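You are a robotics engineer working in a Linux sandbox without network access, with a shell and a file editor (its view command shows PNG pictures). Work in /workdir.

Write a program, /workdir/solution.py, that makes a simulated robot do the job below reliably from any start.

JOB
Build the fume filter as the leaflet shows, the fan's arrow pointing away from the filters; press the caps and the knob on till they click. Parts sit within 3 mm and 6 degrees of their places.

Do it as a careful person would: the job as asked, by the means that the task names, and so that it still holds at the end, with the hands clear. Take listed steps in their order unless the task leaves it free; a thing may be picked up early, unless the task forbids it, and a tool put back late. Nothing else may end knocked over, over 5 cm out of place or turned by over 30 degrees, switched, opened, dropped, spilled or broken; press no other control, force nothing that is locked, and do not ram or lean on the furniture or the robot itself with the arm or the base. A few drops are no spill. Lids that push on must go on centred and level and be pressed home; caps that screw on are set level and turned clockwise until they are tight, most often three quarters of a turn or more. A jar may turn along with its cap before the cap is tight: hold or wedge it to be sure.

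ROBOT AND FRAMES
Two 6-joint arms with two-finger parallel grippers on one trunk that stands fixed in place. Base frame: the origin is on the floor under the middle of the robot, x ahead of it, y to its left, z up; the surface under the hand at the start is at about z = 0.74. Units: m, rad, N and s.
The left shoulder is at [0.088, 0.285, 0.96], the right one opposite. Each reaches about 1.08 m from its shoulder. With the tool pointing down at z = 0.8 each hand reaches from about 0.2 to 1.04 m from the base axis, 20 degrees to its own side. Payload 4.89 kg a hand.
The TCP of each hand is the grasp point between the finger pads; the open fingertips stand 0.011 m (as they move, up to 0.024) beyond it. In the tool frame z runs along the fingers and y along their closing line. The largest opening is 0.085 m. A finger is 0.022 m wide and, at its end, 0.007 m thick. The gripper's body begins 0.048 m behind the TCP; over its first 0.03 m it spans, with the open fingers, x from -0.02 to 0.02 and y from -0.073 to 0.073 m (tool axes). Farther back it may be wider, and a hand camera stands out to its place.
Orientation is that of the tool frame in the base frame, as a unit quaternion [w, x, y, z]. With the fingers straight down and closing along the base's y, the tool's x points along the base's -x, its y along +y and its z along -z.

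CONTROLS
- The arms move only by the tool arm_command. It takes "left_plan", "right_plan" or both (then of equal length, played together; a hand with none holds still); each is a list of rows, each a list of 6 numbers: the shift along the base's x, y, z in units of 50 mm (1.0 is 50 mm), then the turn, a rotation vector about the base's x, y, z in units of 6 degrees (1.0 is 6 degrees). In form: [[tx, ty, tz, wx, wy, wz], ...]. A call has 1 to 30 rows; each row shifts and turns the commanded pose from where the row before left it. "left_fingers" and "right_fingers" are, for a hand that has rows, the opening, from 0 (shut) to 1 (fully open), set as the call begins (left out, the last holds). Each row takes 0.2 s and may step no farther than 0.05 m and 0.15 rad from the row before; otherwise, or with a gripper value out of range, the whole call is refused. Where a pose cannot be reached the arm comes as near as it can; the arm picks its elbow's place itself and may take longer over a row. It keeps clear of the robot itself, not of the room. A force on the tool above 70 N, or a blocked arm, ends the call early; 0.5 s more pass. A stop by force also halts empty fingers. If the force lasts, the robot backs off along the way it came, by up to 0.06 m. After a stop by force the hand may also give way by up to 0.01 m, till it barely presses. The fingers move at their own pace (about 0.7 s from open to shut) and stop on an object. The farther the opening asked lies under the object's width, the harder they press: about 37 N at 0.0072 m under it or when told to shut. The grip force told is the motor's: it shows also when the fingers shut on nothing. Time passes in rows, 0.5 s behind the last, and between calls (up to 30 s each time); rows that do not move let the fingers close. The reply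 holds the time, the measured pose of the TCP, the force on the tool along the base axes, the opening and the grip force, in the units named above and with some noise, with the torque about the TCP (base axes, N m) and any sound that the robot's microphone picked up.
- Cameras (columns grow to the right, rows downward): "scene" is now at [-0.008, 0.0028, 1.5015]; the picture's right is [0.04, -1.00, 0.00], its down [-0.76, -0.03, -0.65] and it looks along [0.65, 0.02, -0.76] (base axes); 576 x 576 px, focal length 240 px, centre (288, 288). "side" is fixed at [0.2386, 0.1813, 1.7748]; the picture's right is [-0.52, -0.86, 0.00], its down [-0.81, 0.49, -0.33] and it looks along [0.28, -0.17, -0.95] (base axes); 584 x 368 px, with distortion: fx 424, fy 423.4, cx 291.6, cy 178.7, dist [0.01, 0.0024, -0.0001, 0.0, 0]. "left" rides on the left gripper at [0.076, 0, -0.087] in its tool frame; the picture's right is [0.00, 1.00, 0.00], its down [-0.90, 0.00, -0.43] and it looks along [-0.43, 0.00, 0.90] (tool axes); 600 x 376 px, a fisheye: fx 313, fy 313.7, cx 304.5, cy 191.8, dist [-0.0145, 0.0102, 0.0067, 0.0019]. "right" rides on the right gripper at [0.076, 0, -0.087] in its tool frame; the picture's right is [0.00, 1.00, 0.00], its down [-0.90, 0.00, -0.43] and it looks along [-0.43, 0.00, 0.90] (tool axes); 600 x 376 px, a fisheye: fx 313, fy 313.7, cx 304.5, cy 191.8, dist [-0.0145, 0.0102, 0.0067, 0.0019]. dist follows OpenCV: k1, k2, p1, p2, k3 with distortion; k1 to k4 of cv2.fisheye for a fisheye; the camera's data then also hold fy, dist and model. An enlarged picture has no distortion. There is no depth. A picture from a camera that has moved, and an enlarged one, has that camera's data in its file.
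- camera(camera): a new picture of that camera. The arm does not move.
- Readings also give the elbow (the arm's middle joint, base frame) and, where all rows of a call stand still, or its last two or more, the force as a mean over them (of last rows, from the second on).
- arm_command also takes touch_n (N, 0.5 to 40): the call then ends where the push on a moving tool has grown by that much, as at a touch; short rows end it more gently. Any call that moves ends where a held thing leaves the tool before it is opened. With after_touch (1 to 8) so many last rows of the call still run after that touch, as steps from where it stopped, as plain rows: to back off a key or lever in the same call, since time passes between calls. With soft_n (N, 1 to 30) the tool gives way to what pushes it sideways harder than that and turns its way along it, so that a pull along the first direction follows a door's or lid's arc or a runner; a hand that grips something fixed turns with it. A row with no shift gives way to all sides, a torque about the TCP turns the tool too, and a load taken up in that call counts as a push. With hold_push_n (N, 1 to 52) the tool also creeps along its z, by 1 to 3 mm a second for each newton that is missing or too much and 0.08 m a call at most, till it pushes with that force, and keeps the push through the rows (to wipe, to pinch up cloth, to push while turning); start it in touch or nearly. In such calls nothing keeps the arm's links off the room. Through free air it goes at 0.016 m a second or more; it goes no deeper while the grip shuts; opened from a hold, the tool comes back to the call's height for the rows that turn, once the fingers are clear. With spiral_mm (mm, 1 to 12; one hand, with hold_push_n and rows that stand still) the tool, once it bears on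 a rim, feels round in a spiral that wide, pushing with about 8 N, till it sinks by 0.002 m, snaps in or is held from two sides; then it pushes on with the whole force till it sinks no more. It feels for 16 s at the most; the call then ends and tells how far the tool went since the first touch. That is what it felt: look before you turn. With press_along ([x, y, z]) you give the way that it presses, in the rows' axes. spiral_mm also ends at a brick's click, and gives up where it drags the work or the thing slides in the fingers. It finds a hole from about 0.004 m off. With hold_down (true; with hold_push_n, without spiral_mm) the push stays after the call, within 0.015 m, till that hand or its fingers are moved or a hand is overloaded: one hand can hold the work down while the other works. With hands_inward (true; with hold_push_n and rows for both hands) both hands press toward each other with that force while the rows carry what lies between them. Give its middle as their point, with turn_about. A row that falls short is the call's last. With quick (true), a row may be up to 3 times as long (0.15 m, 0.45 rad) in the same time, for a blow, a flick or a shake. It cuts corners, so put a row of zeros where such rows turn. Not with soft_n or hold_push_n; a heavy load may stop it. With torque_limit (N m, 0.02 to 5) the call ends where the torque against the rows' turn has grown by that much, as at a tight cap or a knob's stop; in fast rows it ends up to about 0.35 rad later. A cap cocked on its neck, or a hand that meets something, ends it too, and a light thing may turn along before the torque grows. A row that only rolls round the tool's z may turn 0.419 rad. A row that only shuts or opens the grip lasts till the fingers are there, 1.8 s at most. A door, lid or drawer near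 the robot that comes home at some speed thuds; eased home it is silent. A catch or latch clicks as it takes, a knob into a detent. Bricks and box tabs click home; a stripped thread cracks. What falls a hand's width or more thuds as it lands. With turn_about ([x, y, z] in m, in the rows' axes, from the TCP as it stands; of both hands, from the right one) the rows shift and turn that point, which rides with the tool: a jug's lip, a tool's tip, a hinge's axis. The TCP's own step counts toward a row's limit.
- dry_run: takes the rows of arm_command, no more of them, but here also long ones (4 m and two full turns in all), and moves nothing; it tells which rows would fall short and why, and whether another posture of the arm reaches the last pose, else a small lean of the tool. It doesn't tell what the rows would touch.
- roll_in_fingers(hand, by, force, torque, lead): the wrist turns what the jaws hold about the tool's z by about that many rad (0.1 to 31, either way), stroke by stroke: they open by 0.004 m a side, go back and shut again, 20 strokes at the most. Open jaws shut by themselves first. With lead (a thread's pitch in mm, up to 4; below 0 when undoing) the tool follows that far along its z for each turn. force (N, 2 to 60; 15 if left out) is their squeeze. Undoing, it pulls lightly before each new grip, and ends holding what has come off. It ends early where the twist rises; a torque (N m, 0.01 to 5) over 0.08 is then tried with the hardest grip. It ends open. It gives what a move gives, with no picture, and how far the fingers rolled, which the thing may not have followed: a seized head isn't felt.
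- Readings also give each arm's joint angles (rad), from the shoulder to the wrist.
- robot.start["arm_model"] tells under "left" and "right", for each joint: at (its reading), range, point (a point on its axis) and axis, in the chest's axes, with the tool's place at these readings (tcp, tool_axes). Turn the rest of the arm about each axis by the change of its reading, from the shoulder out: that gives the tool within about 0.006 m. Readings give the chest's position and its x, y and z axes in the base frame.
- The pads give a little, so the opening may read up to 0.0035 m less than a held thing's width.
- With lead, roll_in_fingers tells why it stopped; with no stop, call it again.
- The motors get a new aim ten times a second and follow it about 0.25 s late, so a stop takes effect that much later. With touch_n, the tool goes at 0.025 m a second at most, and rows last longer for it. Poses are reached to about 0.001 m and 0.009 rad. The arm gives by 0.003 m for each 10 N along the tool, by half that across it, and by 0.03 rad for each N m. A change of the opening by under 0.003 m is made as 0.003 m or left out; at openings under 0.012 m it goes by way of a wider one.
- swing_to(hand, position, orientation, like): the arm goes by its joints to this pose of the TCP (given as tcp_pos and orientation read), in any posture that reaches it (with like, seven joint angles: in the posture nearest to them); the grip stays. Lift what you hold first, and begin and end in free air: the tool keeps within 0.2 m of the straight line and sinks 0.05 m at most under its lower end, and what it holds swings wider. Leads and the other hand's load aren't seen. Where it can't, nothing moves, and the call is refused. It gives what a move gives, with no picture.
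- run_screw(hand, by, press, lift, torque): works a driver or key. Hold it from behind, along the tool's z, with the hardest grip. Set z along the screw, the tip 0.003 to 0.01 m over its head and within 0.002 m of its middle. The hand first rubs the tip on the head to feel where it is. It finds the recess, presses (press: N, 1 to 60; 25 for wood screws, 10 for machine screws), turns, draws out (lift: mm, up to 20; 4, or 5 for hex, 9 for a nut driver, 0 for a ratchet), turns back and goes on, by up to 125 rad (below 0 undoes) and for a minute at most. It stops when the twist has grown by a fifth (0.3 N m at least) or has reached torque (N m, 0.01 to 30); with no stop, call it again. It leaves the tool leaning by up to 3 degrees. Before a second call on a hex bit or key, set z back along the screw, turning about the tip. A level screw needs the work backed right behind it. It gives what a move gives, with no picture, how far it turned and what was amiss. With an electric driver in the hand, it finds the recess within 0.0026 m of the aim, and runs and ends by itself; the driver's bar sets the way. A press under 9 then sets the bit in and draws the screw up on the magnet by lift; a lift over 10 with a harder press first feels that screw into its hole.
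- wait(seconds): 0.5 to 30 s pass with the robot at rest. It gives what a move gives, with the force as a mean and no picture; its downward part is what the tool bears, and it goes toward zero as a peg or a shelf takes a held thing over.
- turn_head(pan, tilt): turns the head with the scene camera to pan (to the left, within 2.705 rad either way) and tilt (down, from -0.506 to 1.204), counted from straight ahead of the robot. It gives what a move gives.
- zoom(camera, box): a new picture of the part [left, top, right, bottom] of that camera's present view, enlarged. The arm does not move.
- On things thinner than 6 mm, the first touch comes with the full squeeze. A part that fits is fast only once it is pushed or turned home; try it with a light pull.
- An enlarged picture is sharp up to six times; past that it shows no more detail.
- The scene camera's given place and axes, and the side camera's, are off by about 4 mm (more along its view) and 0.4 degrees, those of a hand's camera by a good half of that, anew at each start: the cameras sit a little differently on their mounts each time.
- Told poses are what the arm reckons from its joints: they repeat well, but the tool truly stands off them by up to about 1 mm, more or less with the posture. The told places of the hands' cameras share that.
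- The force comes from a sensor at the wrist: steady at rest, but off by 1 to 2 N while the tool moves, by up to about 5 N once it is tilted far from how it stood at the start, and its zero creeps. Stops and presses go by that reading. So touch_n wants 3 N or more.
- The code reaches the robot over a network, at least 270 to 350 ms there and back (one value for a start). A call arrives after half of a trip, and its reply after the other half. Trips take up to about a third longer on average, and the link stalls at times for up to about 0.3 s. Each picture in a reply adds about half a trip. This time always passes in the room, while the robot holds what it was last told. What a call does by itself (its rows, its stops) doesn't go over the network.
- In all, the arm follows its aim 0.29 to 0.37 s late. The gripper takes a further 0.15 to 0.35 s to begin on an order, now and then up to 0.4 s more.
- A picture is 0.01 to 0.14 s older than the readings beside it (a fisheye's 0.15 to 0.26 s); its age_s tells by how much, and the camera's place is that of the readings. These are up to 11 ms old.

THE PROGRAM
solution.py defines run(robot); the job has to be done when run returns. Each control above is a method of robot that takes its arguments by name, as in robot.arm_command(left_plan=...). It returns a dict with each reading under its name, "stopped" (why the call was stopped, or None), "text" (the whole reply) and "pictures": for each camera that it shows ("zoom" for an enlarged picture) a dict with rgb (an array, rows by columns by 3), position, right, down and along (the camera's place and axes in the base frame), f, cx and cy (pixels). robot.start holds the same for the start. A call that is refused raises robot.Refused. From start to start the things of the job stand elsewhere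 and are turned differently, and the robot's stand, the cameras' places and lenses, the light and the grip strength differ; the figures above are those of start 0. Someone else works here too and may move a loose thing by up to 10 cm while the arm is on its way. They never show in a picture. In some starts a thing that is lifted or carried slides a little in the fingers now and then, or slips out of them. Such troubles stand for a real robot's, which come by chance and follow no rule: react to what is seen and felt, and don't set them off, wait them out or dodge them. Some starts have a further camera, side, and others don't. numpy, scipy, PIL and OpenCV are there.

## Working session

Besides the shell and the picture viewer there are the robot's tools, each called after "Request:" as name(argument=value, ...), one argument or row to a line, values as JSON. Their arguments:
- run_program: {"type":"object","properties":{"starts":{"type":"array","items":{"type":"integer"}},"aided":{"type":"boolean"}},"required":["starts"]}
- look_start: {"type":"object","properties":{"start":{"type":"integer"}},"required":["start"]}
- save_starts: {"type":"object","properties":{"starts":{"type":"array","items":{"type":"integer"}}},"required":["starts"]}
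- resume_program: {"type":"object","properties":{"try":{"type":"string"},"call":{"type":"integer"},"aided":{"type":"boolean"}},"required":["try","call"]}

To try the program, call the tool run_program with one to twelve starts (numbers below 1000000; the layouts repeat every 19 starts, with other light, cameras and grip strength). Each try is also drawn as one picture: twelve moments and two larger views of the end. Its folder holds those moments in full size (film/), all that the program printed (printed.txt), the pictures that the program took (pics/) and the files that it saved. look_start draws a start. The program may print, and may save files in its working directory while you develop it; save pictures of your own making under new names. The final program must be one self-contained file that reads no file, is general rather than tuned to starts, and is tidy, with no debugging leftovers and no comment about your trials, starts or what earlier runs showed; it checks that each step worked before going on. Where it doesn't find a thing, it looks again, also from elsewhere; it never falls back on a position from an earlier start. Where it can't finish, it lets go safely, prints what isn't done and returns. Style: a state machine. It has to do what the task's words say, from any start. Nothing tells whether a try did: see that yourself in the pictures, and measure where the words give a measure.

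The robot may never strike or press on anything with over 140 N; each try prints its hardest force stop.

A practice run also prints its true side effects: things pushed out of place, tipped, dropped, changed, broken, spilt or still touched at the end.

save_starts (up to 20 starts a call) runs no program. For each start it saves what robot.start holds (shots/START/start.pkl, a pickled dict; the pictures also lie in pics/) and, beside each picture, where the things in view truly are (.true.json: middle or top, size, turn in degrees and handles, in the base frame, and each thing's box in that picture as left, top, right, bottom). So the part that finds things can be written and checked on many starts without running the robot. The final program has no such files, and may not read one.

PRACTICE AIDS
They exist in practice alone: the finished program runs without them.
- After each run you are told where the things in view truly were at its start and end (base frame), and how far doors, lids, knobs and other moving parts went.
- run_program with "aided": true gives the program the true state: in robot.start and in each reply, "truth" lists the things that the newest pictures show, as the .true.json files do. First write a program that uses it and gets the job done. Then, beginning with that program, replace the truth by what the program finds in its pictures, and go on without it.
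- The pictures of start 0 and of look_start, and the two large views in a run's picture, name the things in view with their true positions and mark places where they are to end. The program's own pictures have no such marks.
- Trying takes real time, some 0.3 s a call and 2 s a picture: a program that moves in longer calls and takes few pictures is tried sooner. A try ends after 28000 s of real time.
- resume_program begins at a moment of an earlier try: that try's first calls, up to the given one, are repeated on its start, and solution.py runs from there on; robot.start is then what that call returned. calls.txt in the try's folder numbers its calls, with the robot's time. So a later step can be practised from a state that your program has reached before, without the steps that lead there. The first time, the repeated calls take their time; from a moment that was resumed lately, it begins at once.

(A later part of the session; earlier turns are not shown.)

```bash
cd /workdir && sed -n 1,290p dev/src/50_task.py
```

```text
# ---------------------------------------------------------------- the job

# How far (mm) a part sinks from its first contact to its seat.
SLOT = 8
ENTRY = {POST: ROD_TOP - PLATE, SCREEN: SLOT, PLEATED: SLOT, CARBON: SLOT, FAN: SLOT, GRILLE: POST_TOP - PLATE, WINDOW: POST_TOP - PLATE,
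         LID: ROD_TOP - POST_TOP, CAP: ROD_TOP - LID_TOP, KNOB: SHAFT_TOP - COLLAR_TOP}
# Where a held part leaves its place in view (mm): away from the camera, to the side, and above its first contact.
VANTAGE = {WINDOW: (0, 40, 20), LID: (0, 110, 25), CAP: (0, 0, 30), KNOB: (0, 0, 30)}
SEARCH_ORDER = (FAN, CARBON, SCREEN, LID, GRILLE, POST, PLEATED, WINDOW, CAP, KNOB)
SEATED, SQUARE = 2.5 * MM, np.radians(4)
MOST_VISITS = 16


class Head:
    correction = np.eye(4)


class GiveUp(Exception):
    """The job can't be finished."""


class Job:
    """The state machine: each state is a method that does its part of the work and returns the next state."""

    def __init__(self, robot):
        self.robot = robot
        self.arms = [Arm(robot, "left"), Arm(robot, "right")]
        self.arm, self.base, self.floor, self.move, self.held, self.last_seen = self.arms[0], None, None, None, None, None
        self.leaflet, self.loose, self.built, self.barred, self.phantoms = [], [], [], [], []
        self.steps, self.visits = list(STEPS), Counter()
        self.ready, self.doubt, self.sweeps, self.misses = False, 6, 0, 0

    def run(self):
        state = self.find_base
        while state:
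            try:
                state = self.enter(state)
            except Slipped:
                state = self.recover
            except (GiveUp, self.robot.Refused) as reason:
                print(f"Stopped: {reason}.")
                state = None if state == self.finish else self.finish
        print("Not done: " + ", ".join(shape.name for shape, _ in self.steps) if self.steps else "The fume filter is built.")

    def enter(self, state):
        self.visits[state] += 1
        if self.visits[state] > MOST_VISITS * (1 + (state == self.choose)):
            raise GiveUp(f"no headway with the {self.shape.name}")
        return state()

    # ---- what is known about the table

    @property
    def shape(self):
        return self.steps[0][0]

    @property
    def seat(self):
        return self.base @ self.steps[0][1]

    def boxes(self, but=None):
        """Everything that stands on the table."""
        built = BASE.boxes + [b for shape, T in self.built for b in placed(T, shape.boxes)]
        return placed(self.base, built) + self.leaflet + [b for part in self.loose if part is not but for b in part.boxes]

    def screens(self, but=None):
        """Everything that can't be seen through."""
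        loose = [b for part in self.loose if part is not but and part.shape is not WINDOW for b in part.boxes]
        return placed(self.base, assembly([step for step in self.built if step is not but]).boxes) + self.leaflet + loose

    def plausible(self, shape, T, gap):
        """Whether a part can be there: not inside something else, and not where a closer look has shown none."""
        solids = [(B, half) for B, half in self.boxes() if half.min() > 2 * MM and half is not RIBS[1]]
        ruled_out = [K for other, K in self.phantoms if other is shape]
        return distance(core(shape, T), solids) > gap and not any(same(shape, T, K, 0.01, 0.14 if shape.folds else np.pi) for K in ruled_out)

    def areas(self):
        return [self.base[:3, 3] + d for d in ([-0.02, 0.31, 0], [-0.02, -0.31, 0], [-0.05, 0, 0])]

    def free_spot(self, part):
        """The roomiest place on the bare table between the base and the robot."""
        spots = [self.base[:3, 3] + [x, y, 0] for x in (-0.19, -0.18, -0.17) for y in (0, -0.025, 0.025, -0.05, 0.05)]
        return max(spots, key=lambda spot: distance(spot[None] + 0.01 * Z, self.boxes(part), 0.07))

    def easiest(self, parts):
        """The easiest carry for one of these parts; other ways than the direct one are weighed only if that is awkward."""
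        def planned(part, spot):
            return plan(part, self.seat, self.arms, self.boxes(part), self.floor.clutter(part.pose), spot, self.barred)

        moves = sorted((planned(part, None) for part in parts), key=lambda move: move.cost + 3 * (move.part.merit < SURE))
        for move in moves:
            move = move if move.cost < 4.5 else planned(move.part, self.free_spot(move.part))
            if np.isfinite(move.cost):
                return move
        return moves[0]

    def target(self):
        """Where the held part belongs, turned as planned. A panel belongs between its two posts, wherever they stand."""
        at = self.steps[0][1]
        if self.shape in (GRILLE, WINDOW):
            posts = sorted((T for shape, T in self.built if shape is POST), key=lambda T: abs((T[:3, 3] - at[:3, 3]) @ at[:3, 0]))
            a, b = (mouth(T, at[:3, 3]) for T in posts[:2])
            line = level(a - b) * np.sign((a - b) @ at[:3, 1])
            at = pose(np.r_[(a + b)[:2] / 2, at[2, 3]], turn(swing(at[:3, 1], line)) @ at[:3, :3])
        return min(alike(self.shape, self.base @ at), key=lambda T: np.linalg.norm(difference(T, self.move.goal)[3:]))

    def height(self):
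        """How far the held part is above its seat."""
        return (self.arm.pose @ self.held)[2, 3] - self.seat[2, 3]

    # ---- looking

    def use(self, arm):
        for other in self.arms:
            if other is not arm:
                other.park()
        self.arm = arm

    def views(self, centre, reach, variant=0):
        """Pictures of an area from three sides."""
        self.use(self.arms[int(centre[1] < self.base[1, 3])])
        target, pictures = np.r_[centre[:2], TABLE_Z + 0.04], []
        for d in ([-0.16, -0.17 * self.arm.side, 0.4], [0, 0, 0.42], [-0.16, 0.17 * self.arm.side, 0.4]):
            d = turn(0.7 * variant * Z) @ d * (0.55 + 1.8 * reach)
            self.arm.travel(self.arm.facing(target, target + d), FULL_OPENING)
            pictures.append(self.arm.look(target + reach * np.array([X, -X, Y, -Y])))
        return pictures

    def is_gone(self, shape, T, pictures, others):
        """Whether the pictures give a good view of a pose and show no such part there."""
        in_view = sum(picture.shows(corners(placed(T, shape.boxes)), others).mean() for picture in pictures) > 1.2
        return in_view and sight(shape, T, pictures, (2, 2, 1, 1, 1, 2), others)[1] < 0.7 * SEEN

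    def take_stock(self, pictures, centre, reach, floors=(TRAY, 0)):
        """Forgets the parts that are no longer where they were, and looks around a point for those that are missing."""
        self.loose = [part for part in self.loose if not self.is_gone(part.shape, part.pose, pictures, self.screens(part))]
        for step in [step for step in self.built if ENTRY[step[0]] == SLOT]:
            if self.is_gone(step[0], self.base @ step[1], pictures, self.screens(step)):
                self.built = [other for other in self.built if other is not step]
                self.steps.insert(0, min(STEPS, key=lambda nominal: np.linalg.norm(nominal[1] - step[1] * [0, 0, 0, 1])))
        low, high = centre[:2] - reach, np.minimum(centre[:2] + reach, self.base[:2, 3] + [0.28, 1])
        survey = Survey(pictures, low, high, TABLE_Z + np.array(floors), self.plausible)
        for shape in SEARCH_ORDER:
            missing = sum(step[0] is shape for step in self.steps) - sum(part.shape is shape for part in self.loose)
            if missing > 0:
                self.loose += survey.find(shape, missing, self.screens(), self.ready)
        self.floor.add(pictures, self.boxes())

    def measure_base(self, pictures, spread, others=()):
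        T, support = fit(assembly(self.built), self.base, pictures, (spread, spread, 0.7, 0.05, 0.05, spread / 2.5), others)
        if support > 0.45:
            self.base = pose(T[:3, 3], turn(heading(T[:3, 0]) * Z))
        return support > 0.45

    def side_view(self):
        """A picture of the window's place from the other hand, whose camera is put right by the base in it."""
        other, middle = self.arms[self.arm is self.arms[0]], self.seat[:3, 3] + 0.05 * Z
        ways = [np.array([-np.cos(a), other.side * np.sin(a), 0]) for a in np.radians([50, 35, 65, 90])]
        way = max(ways, key=lambda way: min(abs(way @ self.seat[:3, 0]), 0.6))
        view = other.facing(middle, middle + 0.33 * way + 0.21 * Z)
        if not near(other.pose, view, 0.02, 0.1):
            other.travel(view, FULL_OPENING)
        picture = other.look(corners(placed(self.base, [box(-115, 115, -65, 65, 0, 200)])))
        picture.blockers += placed(self.arm.pose, gripper_boxes(self.arm.opening))
        T, support = fit(assembly(self.built), self.base, [picture], (2, 2, 2, 0.05, 0.05, 0.2))
        if support > 0.45:
            picture.told = self.base @ inverse(T) @ picture.told
        return picture

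    def look_at_load(self):
        return self.arm.look(apply(self.arm.pose, corners(self.arm.load)), 0.012)

    def measure_held(self, pictures, may_have_slid=True):
        """Corrects the held part's pose in the hand, by much only where the pictures show that it slid."""
        start, axes, others = self.arm.pose @ self.held, self.arm.pose[:3, :3], self.screens()
        T, support = fit(self.shape, start, pictures, (0.6, 0.35, 0.5, 0.35, 0.4, 0.2), others, axes)
        for drop in (0, 7 * MM, 14 * MM) if may_have_slid else ():
            slid, better = fit(self.shape, shifted(start, -drop * Z), pictures, (4, 0.35, 4, 0.35, 4, 0.3), others, axes)
            if better > max(support + 0.06, 0.45):
                T, support = slid, better
        self.held = inverse(self.arm.pose) @ T
        self.arm.load = placed(self.held, self.shape.boxes)

    def look_past(self, spread, close):
        """Measures the held part and the base in the same view. A window, seen edge on, needs the other hand's view too."""
        arm, shape = self.arm, self.shape
        opening = corners([(shifted(self.seat, (ENTRY[shape] * MM - shape.half[2]) * Z), shape.half * [1, 1, 0])])
        pictures = [self.look_at_load(), arm.look(opening, 0.06)]
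        found = self.measure_base(pictures, spread, placed(arm.pose, arm.load))
        if shape is not WINDOW:
            self.measure_held(pictures[:1])
        elif close and found:
            self.measure_held([pictures[0], self.side_view()])
        return found

    def vantage(self, height):
        """The tool's pose for looking past the held part at its place."""
        back, aside, _ = VANTAGE.get(self.shape, (20, 0, 0))
        tool = self.target() @ inverse(self.held)
        across = tool[:3, 1] * np.sign(tool[:3, 1] @ (self.arm.shoulder - tool[:3, 3]))
        return shifted(tool, height * Z + (aside * level(across) - back * level(tool[:3, 0])) * MM)

    # ---- states

    def find_base(self):
        """Looks from the head for the base, with whatever stands on it, and for the leaflet behind it."""
        for arm in self.arms:
            if arm.load:
                arm.travel(arm.aloft(pose(self.areas()[arm.side < 0], arm.pose[:3, :3])))
            else:
                arm.park()
        for pan, tilt in ((0, 0.8), (0.25, 0.8), (-0.25, 0.8), (0, 1.0)):
            self.robot.turn_head(pan=pan, tilt=tilt)
            pictures = [Picture(self.robot.zoom(camera="scene", box=[168, 158, 408, 398])["pictures"]["zoom"], Head, [])]
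            starts = [K @ inverse(at) for shape, at in [(BASE, np.eye(4))] + self.built if shape in (BASE, LID)
                      for _, T in likely_places(shape, np.eye(3), TABLE_Z + bottom(shape, at), pictures, (0.4, -0.4), (1.1, 0.4), count=4)
                      for K in alike(shape, T)]
            fits = [fit(assembly(self.built), T, pictures, (5, 5, 0.1, 0.1, 0.1, 3)) for T in starts]
            T, support = max(fits, key=lambda found: found[1], default=(None, 0))
            if support > 0.5:
                self.base, self.doubt, middle = T, 12, T[:2, 3]
                for _, L in likely_places(LEAFLET, np.eye(3), TABLE_Z, pictures, middle + [0.08, -0.18], middle + [0.3, 0.18], count=1):
                    self.leaflet = self.leaflet or placed(L, LEAFLET.boxes)
                return self.carry if self.arm.load else self.choose if self.ready else self.get_ready
        raise GiveUp("the base can't be seen")

    def get_ready(self):
        """Calibrates each hand's camera on the base and surveys the table."""
        survey = []
        for arm in self.arms:
            arm.middle, arm.keep_out = self.base[1, 3], self.leaflet
        for arm, area in zip(self.arms, self.areas()):
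            self.use(arm)
            over, pictures = np.r_[self.base[:2, 3], TABLE_Z + 0.24], []
            back = level(arm.shoulder - over)
            while arm.posture(pose(over, DOWN))[0] < 0.03:
                over = over + 0.01 * back
            aside = 0.1 * np.cross(Z, back)
            for yaw, d in ((-1.7, 0), (0, aside + 0.04 * back), (0, -aside + 0.04 * back), (0, 0), (1.7, 0)):
                arm.travel(pose(over + d, turn((heading(-back) + yaw) * Z) @ DOWN), FULL_OPENING)
                pictures.append(arm.look(apply(self.base, corners([box(-120, 120, -114, 70, 0, 30)]))))
            self.base, good = calibrate(arm, pictures, self.base, (20, 20, 0.01, 0.01, 0.01, 5))
            if good < 4:
                return self.find_base
            survey += self.views(area, 0.25)
        self.floor = Floor(self.base[:3, 3])
        self.take_stock(survey, self.base[:3, 3], np.array([0.3, 0.62]))
        order = [shape for shape, _ in STEPS]
        self.steps.sort(key=lambda step: (order.index(step[0]), -(self.base @ step[1])[0, 3] * (step[0] is not CARBON)))
        self.ready, self.doubt = True, 6
        return self.choose

    def choose(self):
        """Picks the part, the hand and the grasp for the next step."""
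        if not self.steps:
            return self.finish
        parts = [part for part in self.loose if part.shape is self.shape]
        if not parts:
            return self.search
        for part in parts:
            if self.shape.folds and same(self.shape, part.pose, self.seat, SEATED, SQUARE):
                self.loose.remove(part)
                return self.tick_off(part.pose)
        self.move = self.easiest(parts)
        if np.isinf(self.move.cost):
            return self.doubt_part()
        self.use(self.move.arm)
        return self.inspect

    def tick_off(self, T):
        self.built.append((self.shape, inverse(self.base) @ T))
        self.steps.pop(0)
        self.visits, self.sweeps, self.barred, self.phantoms, self.last_seen = Counter(), 0, [], [], None
        return self.choose

    def doubt_part(self):
        part = self.move.part
        self.loose.remove(part)
        self.phantoms.append((part.shape, part.pose))
        self.last_seen = part.pose[:3, 3]
        return self.search

    def search(self):
        """Looks for the next part: first where it was last, then all over the table, each time from other sides."""
        if self.last_seen is not None:
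            centre, reach, variant, self.last_seen = self.last_seen, 0.16, 0, None
        else:
            centre = self.areas()[(self.sweeps + (self.shape in (POST, WINDOW, LID))) % 3]
            reach, variant = 0.25, (1, -1, 0)[self.sweeps // 3 % 3]
            self.sweeps += 1
```

```bash
cd /workdir && sed -n 290,540p dev/src/50_task.py; cat dev/src/90_debug.py
```

```text
            self.sweeps += 1
            if self.sweeps % 3 == 0:
                self.phantoms = []
        pictures, floors, off = self.views(centre, reach, variant), [TRAY, 0], np.linalg.norm(centre[:2] - self.base[:2, 3])
        if off < 0.15 and not self.measure_base(pictures, 5):
            self.last_seen = centre
            return self.find_base
        if off < reach + 0.1:
            floors += [20 * MM] + [LID_TOP * MM] * (len(self.built) > 6)
        self.take_stock(pictures, centre, 1.2 * reach, floors)
        return self.choose

    def inspect(self):
        """Looks at the part and what stands around it from just above, and plans anew with that."""
        arm, part = self.arm, self.move.part
        tool = self.move.start @ self.move.grasp.tool
        arm.travel(arm.aloft(shifted(tool, max(CARRY_Z - tool[2, 3] + 0.03, 0.06) / tool[2, 2] * tool[:3, 2])), FULL_OPENING)
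        pictures = [arm.look(corners(part.boxes), 0.03)]
        T, part.merit = sight(part.shape, part.pose, pictures, (4, 4, 1, 1.5, 1.5, 4), self.screens(part))
        if part.merit < SEEN + 0.05:
            return self.doubt_part()
        part.pose = rested(part.shape, T)
        self.floor.add(pictures, self.boxes())
        self.move = self.easiest([part])
        return self.approach if self.move.arm is arm and np.isfinite(self.move.cost) else self.choose

    def approach(self):
        """Lowers the open fingers around the part by feel."""
        arm, grasp = self.arm, self.move.grasp
        tool = self.move.start @ grasp.tool
        above, up = arm.hover(tool), upward(tool)
        arrived = arm.travel(above, grasp.opening)
        if arrived:
            arm.settle(above, np.zeros(3), 0.005, 0.6 * MM, 0.012)
            if arm.shift((tool[2, 3] - arm.pose[2, 3]) / up[2] * up, 0.004, touch_n=5):
                arm.shift(1.5 * MM * up)
        if not arrived or arm.pose[2, 3] - tool[2, 3] > max(0.4 * grasp.depth, 2.5 * MM):
            self.barred.append(tool)
            arm.shift(0.04 * up)
            return self.choose
        return self.grip

    def grip(self):
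        """Closes the fingers, checks the width of what they hold and lifts it, by feel where it might be fast on the base."""
        arm, move, up = self.arm, self.move, upward(self.arm.pose)
        arm.fingers(0)
        self.loose.remove(move.part)
        self.last_seen, self.misses = move.start[:3, 3], 0
        self.held = squeezed(inverse(arm.pose) @ move.start)
        fast = False
        if -4 * MM < arm.opening - move.grasp.width < 2.5 * MM:
            arm.load = placed(self.held, self.shape.boxes)
            guard = {"touch_n": 5} if distance(core(self.shape, move.start), placed(self.base, BASE.boxes)) < 0.01 else {}
            fast = arm.shift(0.04 * up, 0.005 if guard else 0.01, **guard)
            if not fast:
                return self.carry if move.final else self.hand_over if move.onward else self.set_down
            arm.move(move.start @ inverse(self.held))
        arm.load = []
        self.barred.append(arm.pose)
        arm.fingers(max(move.grasp.opening, arm.opening + 6 * MM))
        arm.shift(0.04 * up)
        return self.tick_off(move.start) if fast and near(move.start, self.seat, SEATED, np.pi) else self.search

    def hand_over(self):
        """Holds the part out in the air, where the other hand takes it with the grasp that it needs on the base."""
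        giver, taker, grasp = self.arm, self.move.onward.arm, self.move.onward.grasp
        if not giver.travel(self.move.goal @ inverse(self.held)):
            return self.put_back
        T = giver.pose @ self.held
        back = T @ grasp.tool @ pose(-0.07 * Z)
        taker.move(back @ pose(-0.08 * Z), back, opening=FULL_OPENING)
        pictures = [self.look_at_load(), taker.look(corners(placed(T, self.shape.boxes)), 0.02)]
        for picture, arm in zip(pictures, (taker, giver)):
            picture.blockers += placed(arm.pose, gripper_boxes(arm.opening))
        seen, support = fit(self.shape, T, pictures, (4, 4, 4, 4, 4, 4))
        T = seen if support > 0.4 else T
        back = T @ grasp.tool @ pose(-0.05 * Z)
        taker.move(back, opening=grasp.opening + 0.008)
        taker.settle(back, np.zeros(3), 0, 0.4 * MM, 0.012)
        if not taker.shift(difference(T @ grasp.tool, taker.pose)[:3], 0.004, touch_n=5):
            taker.fingers(0)
        taken = -4 * MM < taker.opening - grasp.width < 2.5 * MM
        leaving = giver if taken else taker
        if taken:
            self.arm, self.move, self.held = taker, self.move.onward, squeezed(inverse(taker.pose) @ T)
            giver.load, taker.load = [], placed(self.held, self.shape.boxes)
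            standing = alike(self.shape, pose(self.free_spot(None) + self.shape.half[2] * Z))
            self.move.start = min(standing, key=lambda T: np.linalg.norm(difference(T @ grasp.tool, taker.rest)[3:]))
        leaving.fingers(leaving.opening + 0.014)
        leaving.shift(-0.08 * leaving.pose[:3, 2], 0.02)
        leaving.park()
        return self.carry if taken else self.put_back

    def set_down(self):
        """Stands the part on the table, to be taken with another grasp or by the other hand."""
        arm, move = self.arm, self.move
        arm.travel(arm.aloft(move.goal @ inverse(self.held)))
        self.measure_held([self.look_at_load()], self.shape is not WINDOW)
        above = shifted(move.goal, 0.025 * Z) @ inverse(self.held)
        arm.travel(above)
        arm.settle(above, self.held[:3, 3], 0.005, 0.5 * MM, 0.012)
        arm.shift(-0.034 * Z, 0.002, touch_n=4)
        move.part.pose = landed(self.shape, arm.pose @ self.held)
        self.loose.append(move.part)
        arm.load = []
        arm.fingers(move.grasp.opening)
        arm.shift(0.04 * Z, 0.02)
        return self.choose

    def put_back(self):
        """Returns the held part to where it was taken from, for a new try with another grasp."""
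        self.barred.append(self.move.start @ self.move.grasp.tool)
        self.move.goal = self.move.start
        return self.set_down

    def carry(self):
        """Brings the part high over its place and makes sure that the base is still there."""
        self.arm.travel(self.arm.aloft(self.vantage(0)))
        if not self.look_past(self.doubt, close=False):
            return self.find_base
        self.doubt = 6
        return self.align

    def align(self):
        """Measures once more from close by and sets the part exactly over its place."""
        arm, entry = self.arm, ENTRY[self.shape] * MM
        view = self.vantage(entry + VANTAGE.get(self.shape, (0, 0, 20))[2] * MM)
        arm.move(shifted(view, max(arm.pose[2, 3] - view[2, 3], 0) * Z), view, view)
        if not self.look_past(1.5, close=True):
            return self.carry
        aside = turn(2.4 * self.misses * Z) @ X * 0.7 * MM * (self.misses > 1)
        goal = shifted(self.target(), (entry + 0.012) * Z + aside) @ inverse(self.held)
        arm.move(shifted(goal, (view[2, 3] - goal[2, 3]) * Z), goal, goal)
        foot = apply(self.held, -self.shape.half[2] * upper_axis(arm.pose @ self.held))
        arm.settle(goal, foot, 0.085 if ENTRY[self.shape] == SLOT else 0.008)
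        return self.insert if near(arm.pose, goal, 4 * MM, 0.04) else self.put_back

    def insert(self):
        """Lowers the part into its place by feel; a cap or the knob is then pressed till it clicks."""
        arm, entry, end = self.arm, ENTRY[self.shape] * MM, -2.5 * MM
        if self.shape is WINDOW:
            tips = apply(arm.pose, gripper_skin(self.move.grasp.width)[0])[:, 2].min()
            end = self.height() - (tips - self.seat[2, 3] - WINDOW.half[2]) + 0.5 * MM
        stages = [(entry - 4 * MM, 1.5 * MM), (max(end + 4 * MM, 12 * MM), 5 * MM)] * (entry > 0.02) + [(end, 1.5 * MM)]
        arm.clicked = False
        for height, step in stages:
            if arm.shift((height - self.height()) * Z, step, touch_n=6):
                break
        if self.shape in (CAP, KNOB):
            arm.play([STILL] * 10, hold_push_n=35, press_along=[0, 0, -1])
        if not arm.clicked and self.height() > max(end, 0) + SEATED and self.shape is not WINDOW:
            self.measure_held([self.look_at_load()])
        if arm.clicked or self.height() < max(end, 0) + SEATED:
            return self.release
        self.misses += 1
        arm.shift((entry + 0.015 - self.height()) * Z, 0.01)
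        return self.carry if self.misses < 6 else self.put_back

    def release(self):
        self.arm.load = []
        self.arm.fingers(self.move.grasp.release)
        self.arm.shift(0.03 * Z, 0.01)
        return self.check

    def check(self):
        """Looks whether the part sits in its place, stands too high or isn't there. What has clicked needs no look."""
        arm, shape, seat = self.arm, self.shape, self.target()
        if arm.clicked and not shape.folds:
            return self.tick_off(seat)
        arm.travel(arm.aloft(shifted(seat @ self.move.grasp.tool, (0.05 + WINDOW_DROP * (shape is WINDOW)) * Z)))
        arm.fingers(FULL_OPENING)
        pictures = [arm.look(corners(placed(seat, shape.boxes)), 0.03)]
        self.measure_base(pictures, 2, placed(seat, shape.boxes))
        seat, pictures = self.target(), pictures + [self.side_view() for _ in range(shape is WINDOW)]
        T, support = fit(shape, seat, pictures, (0.6, 0.6, 0.3, 0.4, 0.4, 3 if shape is POST else 0.6), self.screens())
        for rise in np.arange(0.005, min(ENTRY[shape] * MM + 0.003, 0.04), 0.01):
            high, better = fit(shape, shifted(seat, rise * Z), pictures, (1, 1, 4, 1, 1, 3), self.screens())
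            if better > support + 0.06:
                T, support = high, better
        if support < (0.45 if not shape.folds else 0.55 if shape is POST else 0.7):
            self.last_seen = seat[:3, 3]
            return self.search
        if near(T, seat, SEATED, SQUARE) and (shape.folds or self.visits[self.press]):
            return self.tick_off(T)
        self.move.part.pose = T
        if self.visits[self.press] < 2:
            return self.press
        self.loose.append(self.move.part)
        return self.choose

    def press(self):
        """Pushes a part that stands too high down with the shut fingers."""
        arm, shape = self.arm, self.shape
        top = self.move.part.pose[:3, 3] + shape.half[2] * Z
        tool = pose(top, (self.target() @ self.move.grasp.tool)[:3, :3])
        tool = shifted(tool, (0.012 - apply(tool, gripper_skin(0)[0])[:, 2].min() + top[2]) * Z - fingertip(0) * tool[:3, 2] * [1, 1, 0])
        arm.travel(tool, 0)
        arm.shift((self.seat[2, 3] + shape.half[2] - top[2] - 0.014) * Z, 0.002, touch_n=8)
        arm.play([STILL] * 10, hold_push_n=12 if shape.folds else 45, press_along=[0, 0, -1])
        arm.shift(0.03 * Z, 0.01)
        return self.check

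    def recover(self):
        """The part has slipped out: it has either dropped into its place or has to be found again."""
        fallen = self.arm.pose @ self.held
        self.last_seen, self.arm.clicked = fallen[:3, 3], False
        self.arm.shift(0.03 * Z, 0.01)
        return self.check if self.move.final and np.linalg.norm(difference(fallen, self.seat)[:2]) < 5 * MM else self.search

    def finish(self):
        """Puts down what is still held and takes the hands away."""
        if self.arm.load:
            self.put_back()()
        for arm in self.arms:
            arm.park()


def same(shape, A, B, shift, angle):
    return any(near(T, B, shift, angle) for T in alike(shape, A))


def squeezed(held):
    """A part's pose in the tool frame once the pads have centred it and turned it flat against them."""
    across = max(AXES, key=lambda axis: held[1, :3] @ axis)
    return pose(held[:3, 3] * [1, 0, 1], turn(swing(held[:3, :3] @ across, Y)) @ held[:3, :3])


def landed(shape, T):
    """Where a part comes to rest that is let go just above the table or a tray."""
    height = bottom(shape, T) - TABLE_Z
    return rested(shape, shifted(T, (TRAY * (height > TRAY - 1.5 * MM) - height) * Z))


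def mouth(post, toward):
    """The upper end of the post's slot that faces a point."""
    faces = [apply(post, POST.half * (axis + upper_axis(post))) for axis in (X, -X, Y, -Y)]
    return min(faces, key=lambda face: np.linalg.norm(face - toward))


def run(robot):
    Job(robot).run()


# ======== development hooks (not part of the final program)
import pickle, time, traceback, os
np.set_printoptions(precision=2, suppress=True, linewidth=200, sign=' ')
STOPLEN = 400
_LOG = open('log.txt', 'w')
_S = dict(t=0, n=0, pics=0, job=None, state='')
def log(*a):
    print(*a, file=_LOG, flush=True)
def _show(T):
    return np.r_[T[:3, 3] * 1000, np.degrees(turn_of(T[:3, :3]))]
def _d(A, B):
    d = difference(A, B); return np.r_[d[:3] * 1000, np.degrees(d[3:])]
class _Robot:
    def __init__(s, r): s.r = r; s.start = r.start; s.Refused = r.Refused
    def __getattr__(s, k):
        def call(**kw):
            _S['n'] += 1
            job = _S['job']
            if DROP and k == 'arm_command' and job and job.arm.load and _S.get('drop') is not None and job.arm.name + '_plan' in kw and _S['state'] in ('grip', 'carry', 'align', 'set_down', 'hand_over'):
                key = job.arm.name + '_plan'; rows = kw[key]
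                if len(rows) > _S['drop']:
                    n = _S['drop']; _S['drop'] = None; log('    INJECT', n)
                    if n: s.r.arm_command(**{key: rows[:n]}); _S['n'] += 1
                    s.r.arm_command(**{key: (rows[n:n + 3] + [STILL])[:3], job.arm.name + '_fingers': min((job.arm.opening + .012) / FULL_OPENING, 1)}); _S['n'] += 1
                    rep = s.r.arm_command(**{key: [STILL] * 4, job.arm.name + '_fingers': 0 if job.arm.opening < .05 else 1})
                    rep['stopped'] = 'it has left the tool'
                    return rep
                _S['drop'] -= len(rows)
            rep = getattr(s.r, k)(**kw)
            _S['t'] = rep.get('t', _S['t'])
            if k == 'zoom': _S['pics'] += 1
            if k == 'arm_command':
                h = 'left' if 'left_plan' in kw else 'right'
                extra = ' '.join(f'{a[-7:]}={np.round(b, 2)}' for a, b in kw.items() if 'plan' not in a)
                notes = [l for l in rep['text'].split('\n') if not l.startswith(('t:', 'left_', 'right_', 'chest', 'head', 'left joints allow', 'right joints allow', 'stopped', 'hardest press', 'stops so far'))]
                hp = [l for l in rep['text'].split('\n') if l.startswith('hardest press')]
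                if hp and hp != _S.get('hp'): _S['hp'] = hp; notes += hp
                log(f"    #{_S['n']} {_S['t']:.0f}s {h[0]} {len(kw[h + '_plan'])}r", extra or '', np.array(rep[h + '_tcp_pos']) * 1000, 'F', np.array(rep[h + '_ft_force']),
                    'o', round(rep[h + '_opening'] * 1000, 1), str(rep['stopped'] or '').replace('the force on the tool changed by as much as was asked', 'TOUCH').replace('the commanded pose now lies on', '')[:STOPLEN], ' '.join(notes)[:300])
            return rep
        return call
_fit = fit
def fit(shape, start, pictures, spread, others=(), axes=np.eye(3)):
    T, q = _fit(shape, start, pictures, spread, others, axes)
    if _S['state'] not in ('get_ready', 'search', 'find_base'):
        d = _d(T, start); log(f"    fit#{_S['n']} {shape.name} s={spread[0]} q={q:.2f}", np.r_[d[:3] @ axes, d[3:] @ axes])
        if DRAW and (spread[:2] not in ((4, 0.35), (1, 1)) or q > 0.8):
            pic = pictures[-1]; im = (255 * (pic.rgb[..., ::-1] / 255) ** .7).astype(np.uint8).copy()
            pts, al = outline(shape, T, pic, others)[:2]
            for p, r in zip(pic.project(pts - al * .6), pic.project(pts + al * .6)):
                cv2.line(im, tuple((p * 16).astype(int).tolist()), tuple((r * 16).astype(int).tolist()), (255, 0, 255), 1, cv2.LINE_AA, 4)
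            cv2.imwrite(f"fit{_S['n']:04d}_{shape.name.split()[-1]}{spread[0]}.jpg", im, [cv2.IMWRITE_JPEG_QUALITY, 85])
    return T, q
_settle = Arm.settle
def settle(self, goal, point, *a, **k):
    n = _S['n']; _settle(self, goal, point, *a, **k)
    log('    settled', _S['n'] - n, (apply(self.pose, point) - apply(goal, point)) * 1000, _d(self.pose, goal)[3:])
Arm.settle = settle
_stock = Job.take_stock
def take_stock(self, pictures, centre, reach, *a):
    before = list(self.loose); _stock(self, pictures, centre, reach, *a)
    log('   stock', (centre * 1000).round(), 'new:', ' | '.join(f'{p.shape.name} {p.merit:.2f} {_show(p.pose).round().astype(int).tolist()}' for p in self.loose if p not in before),
        'gone:', [p.shape.name for p in before if p not in self.loose])
Job.take_stock = take_stock
_sight = sight
def sight(shape, start, pictures, spread, others):
    T, m = _sight(shape, start, pictures, spread, others)
    if _S['state'] == 'inspect': log(f'    merit={m:.2f}')
    return T, m
_SHAPES = dict(BASE=BASE, POST=POST, LID=LID, SCREEN=SCREEN, PLEATED=PLEATED, CARBON=CARBON, FAN=FAN, GRILLE=GRILLE, WINDOW=WINDOW, CAP=CAP, KNOB=KNOB)
def _snapshot(job):
    nm = {v: k for k, v in _SHAPES.items()}
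    return dict(base=job.base, leaflet=job.leaflet, loose=[(nm[p.shape], p.pose, p.merit, None) for p in job.loose], built=[(nm[s], T) for s, T in job.built],
                steps=[(nm[s], T) for s, T in job.steps], arms=[(a.correction, a.middle, a.lens, a.mount, a.shoulder) for a in job.arms], n=_S['n'], floor=(job.floor.origin, np.packbits(job.floor.seen), np.packbits(job.floor.bare)))
_enter = Job.enter
def enter(self, state):
    _S['state'] = name = state.__name__; _S['job'] = self
    if DROP and name == 'grip':
        rng = _S.setdefault('rng', np.random.default_rng(int(abs(self.arms[0].correction[0, 3]) * 1e9)))
        done = _S.setdefault('dropped', set()); first = len(self.built) not in done; done.add(len(self.built))
        _S['drop'] = int(rng.integers(3, 36)) if first and rng.random() < DROP * (1 if self.shape.folds else .6) else None
    if DROP and name == 'search' and self.visits[state] >= 6: raise GiveUp('not found')
    if name == 'choose' and self.steps:
        snap = _snapshot(self)
        if _S.get('lens'): snap['arms'] = [(a, b, None, d, e) for a, b, c, d, e in snap['arms']]
        _S['lens'] = 1
        pickle.dump(snap, open(f"snap{_S['n']:04d}.pkl", 'wb'))
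        if len(self.built) >= STOP_AFTER: return None
    extra = ''
    if name == 'approach':
        m = self.move; extra = f"{m.arm.name} cost {m.cost:.1f} final {m.final or m.onward and 'Hand'} tilt {np.degrees(np.arccos(-(m.start @ m.grasp.tool)[2, 2] * .9999999)):.0f} at {_show(m.start).round()}"
    if name in ('release', 'insert', 'recover') or name == 'carry' and self.misses: extra = f'height {self.height() * 1000:.1f}'
    if name == 'recover': extra += f' at {_show(self.arm.pose @ self.held).round()}'
    log(f"{name} [{len(self.built)} {self.shape.name if self.steps else ''}] #{_S['n']} {_S['t']:.0f}s cpu {time.process_time():.0f}", extra)
    return _enter(self, state)
Job.enter = enter
_run = run
def run(robot):
    if RESUME:
        import base64, zlib
        snap = pickle.loads(zlib.decompress(base64.b64decode(RESUME)))
        robot.start['pictures'] = {n: dict(a[2], rgb=np.zeros((376, 600, 3))) for n, a in zip(('left', 'right'), snap['arms'])}
        robot.start['arm_model'] = {n: dict(point=[a[4] - robot.start['chest position']]) for n, a in zip(('left', 'right'), snap['arms'])}
        _S['n'] = snap['n']
        def find_base(job):
            job.base, job.leaflet = snap['base'], snap['leaflet']
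            job.loose = [Part(_SHAPES[s], T, m) for s, T, m, c in snap['loose']]; job.ready = True
            job.floor = f = Floor(job.base[:3, 3]); f.origin = snap['floor'][0]; f.seen, f.bare = (np.unpackbits(a).reshape(f.seen.shape) > 0 for a in snap['floor'][1:])
            job.built, job.steps = ([(_SHAPES[s], T) for s, T in snap[k]] for k in ('built', 'steps'))
            for arm, a in zip(job.arms, snap['arms']):
                arm.correction, arm.middle, arm.mount, arm.keep_out = a[0], a[1], a[3], job.leaflet
            return job.choose
        Job.find_base = find_base
    try:
        _run(_Robot(robot))
    except Exception:
        log(traceback.format_exc()); print(traceback.format_exc()[-600:])
    print(f"end t={_S['t']:.0f} calls={_S['n']} pics={_S['pics']} cpu={time.process_time():.0f}")
```

```bash
cd /workdir && cat dev/lab.py dev/zm.py dev/sum.py dev/lg.sh dev/why.py dev/build.py; ls runs/016_start97 | head -30; ls runs/016_start97/pics | head; ls runs/016_start97/film
```

```text
"""dev helpers: load sources, data, draw overlays"""
import glob,pickle,json,sys,os
for f in sorted(glob.glob('/workdir/dev/src/[0-7]*.py')): exec(compile(open(f).read(),f,'exec'),globals())
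sys.path.insert(0,'/workdir/dev')
from mont import mont
np.set_printoptions(precision=2,suppress=True,linewidth=160)
class Cam:
    def __init__(s): s.correction=np.eye(4)
def load8(path):
    d=pickle.load(open(path,'rb')); cams={n:Cam() for n in('left','right',None)}
    for p in d['pics']:
        p['pic']=Picture(p['data'],cams[p['hand']],placed(p['tool'],gripper_boxes(p['opening'])) if p['hand'] else [])
    d['cams']=cams
    return d
def draw(pic,items,gamma=0.7,up=1):
    im=(255*(pic.rgb[...,::-1]/255)**gamma).astype(np.uint8).copy()
    if up!=1: im=cv2.resize(im,None,fx=up,fy=up,interpolation=cv2.INTER_CUBIC)
    for it in items:
        shape,T=it[:2]; others=it[2] if len(it)>2 else ()
        pts,al,out,sh,_=outline(shape,T,pic,others)
        if not len(pts): continue
        a=(pic.project(pts-al*0.6)+.5)*up-.5; b=(pic.project(pts+al*0.6)+.5)*up-.5
        for p,q in zip(a,b): cv2.line(im,tuple((p*16).astype(int).tolist()),tuple((q*16).astype(int).tolist()),(255,0,255),1,cv2.LINE_AA,4)
    return im
def show(T): return np.r_[T[:3,3]*1000,np.degrees(turn_of(T[:3,:3]))]
def dimfit(builder,D,free,groups,widths,spread,cam_sig=(1e-9,1e-9),others=(),verbose=True):
    """groups: list of dict(T,pics,cam); joint fit of dims, poses, camera corrections"""
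    n=len(free)
    for g in groups: g.setdefault('T0',g['T'].copy())
    for width in np.array(widths)*MM:
        S=builder(D); dE=[]
        for k in free:
            for eps in(1e-3,-1e-3):
                E2=builder({**D,k:D[k]+eps}).edges
                if E2.shape==S.edges.shape: dE.append((E2-S.edges)/eps); break
            else: dE.append(S.edges*0)
        dE=np.array(dE).reshape(n,*S.edges.shape)
        N=n+12*len(groups); H=np.zeros((N,N)); b=np.zeros(N); H[:n,:n]+=np.eye(n)/2.0**2; res=[]
        for gi,g in enumerate(groups):
            sl=np.r_[np.arange(n),n+12*gi+np.arange(12)]
            st=np.diag(1/np.square(list(g.get('spread',spread))+[cam_sig[0]]*3+[cam_sig[1]]*3))
            T=g['T']; c=g['cam'].correction
            gone=np.r_[T[:3,3]-g['T0'][:3,3],turn_of(T[:3,:3]@g['T0'][:3,:3].T),c[:3,3],turn_of(c[:3,:3])]*np.r_[np.ones(6),np.ones(6)*(cam_sig[0]>1e-8)]
            H[np.ix_(sl[n:],sl[n:])]+=st; b[sl[n:]]-=st@gone
            for pic in g['pics']:
                J,offs,ws,sc=probe(S,T,pic,g.get('others',others),np.diag([width]*3+[0]*3))
                if not len(J): continue
                _,_,out,_,keep=outline(S,T,pic,g.get('others',others))
                Jd=np.stack([((dE[i][keep,:3]@T[:3,:3].T+dE[i][keep,12:13]*out)*J[:,:3]).sum(1) for i in range(n)],1) if n else np.zeros((len(J),0))
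                J=np.c_[Jd,J]
                ag=ws/(1+(offs/np.hypot(1.2,width*sc)[:,None])**2)**2; bi=ag.argmax(1); r_=np.arange(len(J))
                off,w=offs[r_,bi],ag[r_,bi]/np.hypot(.8,.3*MM*sc)**2
                H[np.ix_(sl,sl)]+=J.T@(J*w[:,None]); b[sl]+=J.T@(w*off); res.append(np.c_[off,w])
        x=np.linalg.solve(H,b)
        for i,k in enumerate(free): D[k]+=x[i]
        for gi,g in enumerate(groups):
            s=x[n+12*gi:n+12*gi+12]; g['T']=nudged(g['T'],s[:6]); g['cam'].correction=g['cam'].correction@pose(s[6:9],turn(s[9:]))
    sd=np.sqrt(np.diag(np.linalg.inv(H)))[:n]; res=np.vstack(res)
    if verbose: print(' '.join(f'{k}={D[k]:.2f}({s:.2f})' for k,s in zip(free,sd)),'| median px',np.median(np.abs(res[:,0])).round(2))
def run_pics(run,nums=None):
    """Pictures of a run's zooms (hand cameras), with the corrections of its first snapshot"""
    d=glob.glob(f'/workdir/runs/{run}*')[0]; snap=pickle.load(open(sorted(glob.glob(d+'/snap*.pkl'))[0],'rb'))
    zs=sorted(glob.glob(d+'/pics/*_zoom.json'),key=lambda f:int(os.path.basename(f).split('_')[0]))
    calls=[int(l.split()[0]) for l in open(d+'/calls.txt') if l.split()[-1]=='zoom']
    hand,o,state={}, {}, ('l',85)
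    import re
    lines={int(m.group(1)):(m.group(2),float(m.group(3))) for m in (re.match(r'\s+#(\d+) \d+s ([lr]) .* o ([\d.]+)',l) for l in open(d+'/log.txt')) if m}
    out={}
    for n,f in zip(calls,zs):
        if nums is not None and n not in nums: continue
        data=json.load(open(f)); data['rgb']=cv2.imread(f[:-4]+'png')[...,::-1]
        if len(data['rgb'])!=600: continue
        h,op=lines[max(k for k in lines if k<n)]; a=snap['arms'][h=='r']; cam=Cam(); cam.correction=a[0]
        out[n]=Picture(data,cam,placed(camera_pose(data)@inverse(a[3]),gripper_boxes(op/1000)))
    return out,snap
SH=dict(BASE=BASE, POST=POST, LID=LID, SCREEN=SCREEN, PLEATED=PLEATED, CARBON=CARBON, FAN=FAN, GRILLE=GRILLE, WINDOW=WINDOW, CAP=CAP, KNOB=KNOB)
class FakeRobot:
    class Refused(Exception): pass
    def __init__(s): s.start=pickle.load(open('/workdir/shots/0/start.pkl','rb'))
def job_at(run,n):
    """a Job as it was at the last snapshot at or before call n"""
    d=glob.glob(f'/workdir/runs/{run}*')[0]; f=[f for f in sorted(glob.glob(d+'/snap*.pkl')) if int(f[-8:-4])<=n][-1]
    snap=pickle.load(open(f,'rb')); job=Job(FakeRobot())
    job.base,job.leaflet=snap['base'],snap['leaflet']; job.loose=[Part(SH[s],T,m) for s,T,m,c in snap['loose']]; job.ready=True; job.floor=f=Floor(job.base[:3,3])
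    if 'floor' in snap: f.origin=snap['floor'][0]; f.seen,f.bare=(np.unpackbits(a).reshape(f.seen.shape)>0 for a in snap['floor'][1:])
    job.built,job.steps=([(SH[s],T) for s,T in snap[k]] for k in('built','steps'))
    for arm,a in zip(job.arms,snap['arms']):
        arm.correction,arm.middle,arm.mount,arm.keep_out,arm.shoulder=a[0],a[1],a[3],job.leaflet,a[4]; arm.pose=arm.aloft(arm.rest)
    return job
"""zm.py RUN cols size gamma calls... : montage of the zoom pictures taken in these calls (or the next zoom after)"""
import sys,glob,os
sys.path.insert(0,'/workdir/dev')
from mont import *
d=glob.glob(f'/workdir/runs/{sys.argv[1]}*')[0]
zs=sorted(glob.glob(d+'/pics/*_zoom.png'),key=lambda f:int(os.path.basename(f).split('_')[0]))
calls=[int(l.split()[0]) for l in open(d+'/calls.txt') if l.split()[-1]=='zoom']
ims=[]
for a in sys.argv[5:]:
    if a[0]=='f': fs=sorted(glob.glob(f'{d}/fit{int(a[1:]):04d}_*')); ims+=fs; continue
    n,f=next((n,f) for n,f in zip(calls,zs) if n>=int(a)); im=cv2.imread(f); cv2.putText(im,str(n),(4,30),0,1,(0,0,255),2); ims.append(im)
mont(ims,'/workdir/pics/m.png',int(sys.argv[2]),int(sys.argv[3]),float(sys.argv[4]))
"""sum.py RUN [v]: one line per step (v), or only what was unusual"""
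import sys,glob,re
V=len(sys.argv)>2
for d in sorted(glob.glob(f'/workdir/runs/{sys.argv[1]}*')):
    out=[];cur=None;state='';odd=set();tot=''
    try: lines=open(d+'/log.txt').read().split('\n')
    except: continue
    steps={}
    for l in lines:
        m=re.match(r'(\w+) \[(\d+) ?(.*?)\] #(\d+) (\d+)s cpu (\d+) ?(.*)',l)
        if m:
            st,k,name,n,t,cpu,ex=m.groups(); tot=f'{k} built #{n} {t}s cpu{cpu}'
            if k!=cur: cur=k; out=steps[k]=[f"{k} {name.split()[-1] if name else ''} #{n}:"]; first=True
            if st=='approach':
                e=ex.split(); out.append(f"{e[0][0]}{e[6]}"+('' if e[4]=='True' else 'H' if e[4]=='Hand' else '>'))
                if not first: odd.add(k)
                first=False
            elif st in('choose','inspect','grip','align','check','insert','get_ready','set_down','finish') or st=='find_base' and n=='0': pass
            elif st=='carry':
                if ex: out.append('MISS'+ex[6:]); odd.add(k)
            elif st=='release': out.append('h'+ex[7:])
            else: out.append(st.upper()+'#'+n+(re.sub(r'\s+',' ',ex) if st=='recover' else '')); odd.add(k)
            state=st
        elif l.startswith('    merit='):
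            out.append('a'+l[11:])
            if float(l[10:])<.62: odd.add(cur)
        elif l.startswith('    fit#') and 'assembly' not in l:
            q=float(re.search(r'q=([\d.]+)',l).group(1)); v=[float(x) for x in l[l.index('[')+1:l.index(']')].replace('-',' -').split()]
            if state=='check' and 's=0.6' in l:
                out.append(f'c{q:.2f}'.replace('0.','.')+(str([round(x,1) for x in v]).replace(' ','') if V else '')); base=q
                if q<.66: odd.add(cur)
            elif state=='check' and q>base+.06: out.append(f'HIGH{q:.2f}'); odd.add(cur)
            elif 's=0.6' in l: base=q; drop=0
            elif 's=4' in l and state!='inspect':
                if q>max(base+.06,.45):
                    if max(abs(v[0]),abs(v[2]+drop))>2 or abs(v[4])>1.5: out.append(f'slid({base:.2f}>{q:.2f} x{v[0]:.0f} z{v[2]+drop:.0f} r{v[4]:.0f})'); odd.add(cur)
                    base=q
                drop+=7
        elif 'heard' in l:
            s=l[l.index('heard'):][7:20].strip(); out.append(s)
            if s!='snap': odd.add(cur)
        elif l.startswith('Traceback'): out.append('CRASH'); odd.add(cur)
        if 'hardest press' in l: out.append('BUMP'+l.split()[0]+' '+l.split('far:')[-1]); odd.add(cur)
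    print(d.split('/')[-1],tot)
    for k,o in steps.items():
        if V or k in odd: print('  ',' '.join(o))
#!/bin/bash
# lg.sh RUN FROM TO : log lines between two call numbers
awk -v a=$2 -v b=$3 '{if(match($0,/#[0-9]+/)) n=substr($0,RSTART+1,RLENGTH-1)+0} n>=a&&n<=b' /workdir/runs/$1*/log.txt | sed -E 's/ +/ /g; s/stopped in row ([0-9]+) \([a-z]+ hand\): /r\1 /; s/; the row.s line, as far along as the tool got//' | cut -c1-${4:-170}
from lab import *
def why(job,shape,T,others,floor=TABLE_Z,on_base=False,only=None):
    relief=Relief(T,others,floor)
    for i,A in enumerate(alike(shape,T)[:1]):
      for k,grasp in enumerate(grasps(shape)):
        tool=A@grasp.tool
        if tool[2,2]>-0.66 or abs(tool[2,1])>.4: continue
        fingers, body = (apply(relief.to_grid@tool, points) for points in gripper_skin(grasp.release if on_base else grasp.opening))
        high = shifted(tool, (CARRY_Z + 0.005 - bottom(shape, A)) * Z)
        arm=job.arms[int(T[1,3]<job.base[1,3])]
        _,_,roll,housing=arm.posture(tool)
        if abs(roll)<2.9: print(k,'z',tool[:3,2].round(2),'y',tool[:3,1].round(1),'w',round(grasp.width*1e3),'gaps',round(relief.gap(fingers,0)*1e3),round(relief.gap(body,3)*1e3),'left',round(arm.posture(tool)[0]*1e3),round(arm.posture(high if on_base else arm.hover(tool))[0]*1e3),'roll',round(roll,1),'hous',round(relief.gap(apply(relief.to_grid,housing),45)*1e3),round(1e3*arm.side*(housing[-1,1]-arm.middle)))
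"""build.py [final] [stop=N] [draw=0] [resume=RUNDIR:CALL]"""
import sys,glob,pickle,zlib,base64
o=dict(a.split('=') if '=' in a else (a,1) for a in sys.argv[1:])
s=''.join(open(f).read() for f in sorted(glob.glob('/workdir/dev/src/[0-7]*.py')))
if 'final' not in o:
    res=''
    if 'resume' in o:
        d,n=o['resume'].split(':'); d=glob.glob(f'/workdir/runs/{d}*')[0]
        snap=pickle.load(open(f'{d}/snap{int(n):04d}.pkl','rb')); first=pickle.load(open(sorted(glob.glob(d+'/snap*.pkl'))[0],'rb'))
        snap['arms']=[(a[0],a[1],{k:v for k,v in f[2].items() if k!='rgb'},a[3],a[4]) for a,f in zip(snap['arms'],first['arms'])]
        res=base64.b64encode(zlib.compress(pickle.dumps(snap))).decode()
    s+=f"\nDROP, STOP_AFTER, DRAW, RESUME = {o.get('drop',0)}, {o.get('stop',99)}, {o.get('draw',1)}, {res!r}\n"+open('/workdir/dev/src/90_debug.py').read()
compile(s,'solution.py','exec'); open('/workdir/solution.py','w').write(s); print(len(s.splitlines()),'lines')
calls.txt
film
film.png
fit0040_post4.jpg
fit0057_post4.jpg
fit0065_assembly6.jpg
fit0065_post0.6.jpg
fit0065_post4.jpg
fit0068_assembly1.5.jpg
fit0068_post0.6.jpg
fit0068_post4.jpg
fit0080_assembly2.jpg
fit0080_post0.6.jpg
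fit0082_post4.jpg
fit0092_assembly6.jpg
fit0092_post0.6.jpg
fit0092_post4.jpg
fit0095_assembly1.5.jpg
fit0095_post0.6.jpg
fit0095_post4.jpg
fit0112_assembly2.jpg
fit0112_post0.6.jpg
fit0112_post1.jpg
fit0114_post4.jpg
fit0122_assembly6.jpg
fit0122_post0.6.jpg
fit0125_assembly1.5.jpg
fit0125_post0.6.jpg
fit0137_assembly2.jpg
fit0137_post0.6.jpg
000_left.json
000_left.png
000_right.json
000_right.png
000_scene.json
000_scene.png
000_side.json
000_side.png
005_zoom.json
005_zoom.png
00_0s.png
01_24s.png
02_50s.png
03_77s.png
04_136s.png
05_190s.png
06_252s.png
07_316s.png
08_396s.png
09_492s.png
10_611s.png
11_755s.png
```

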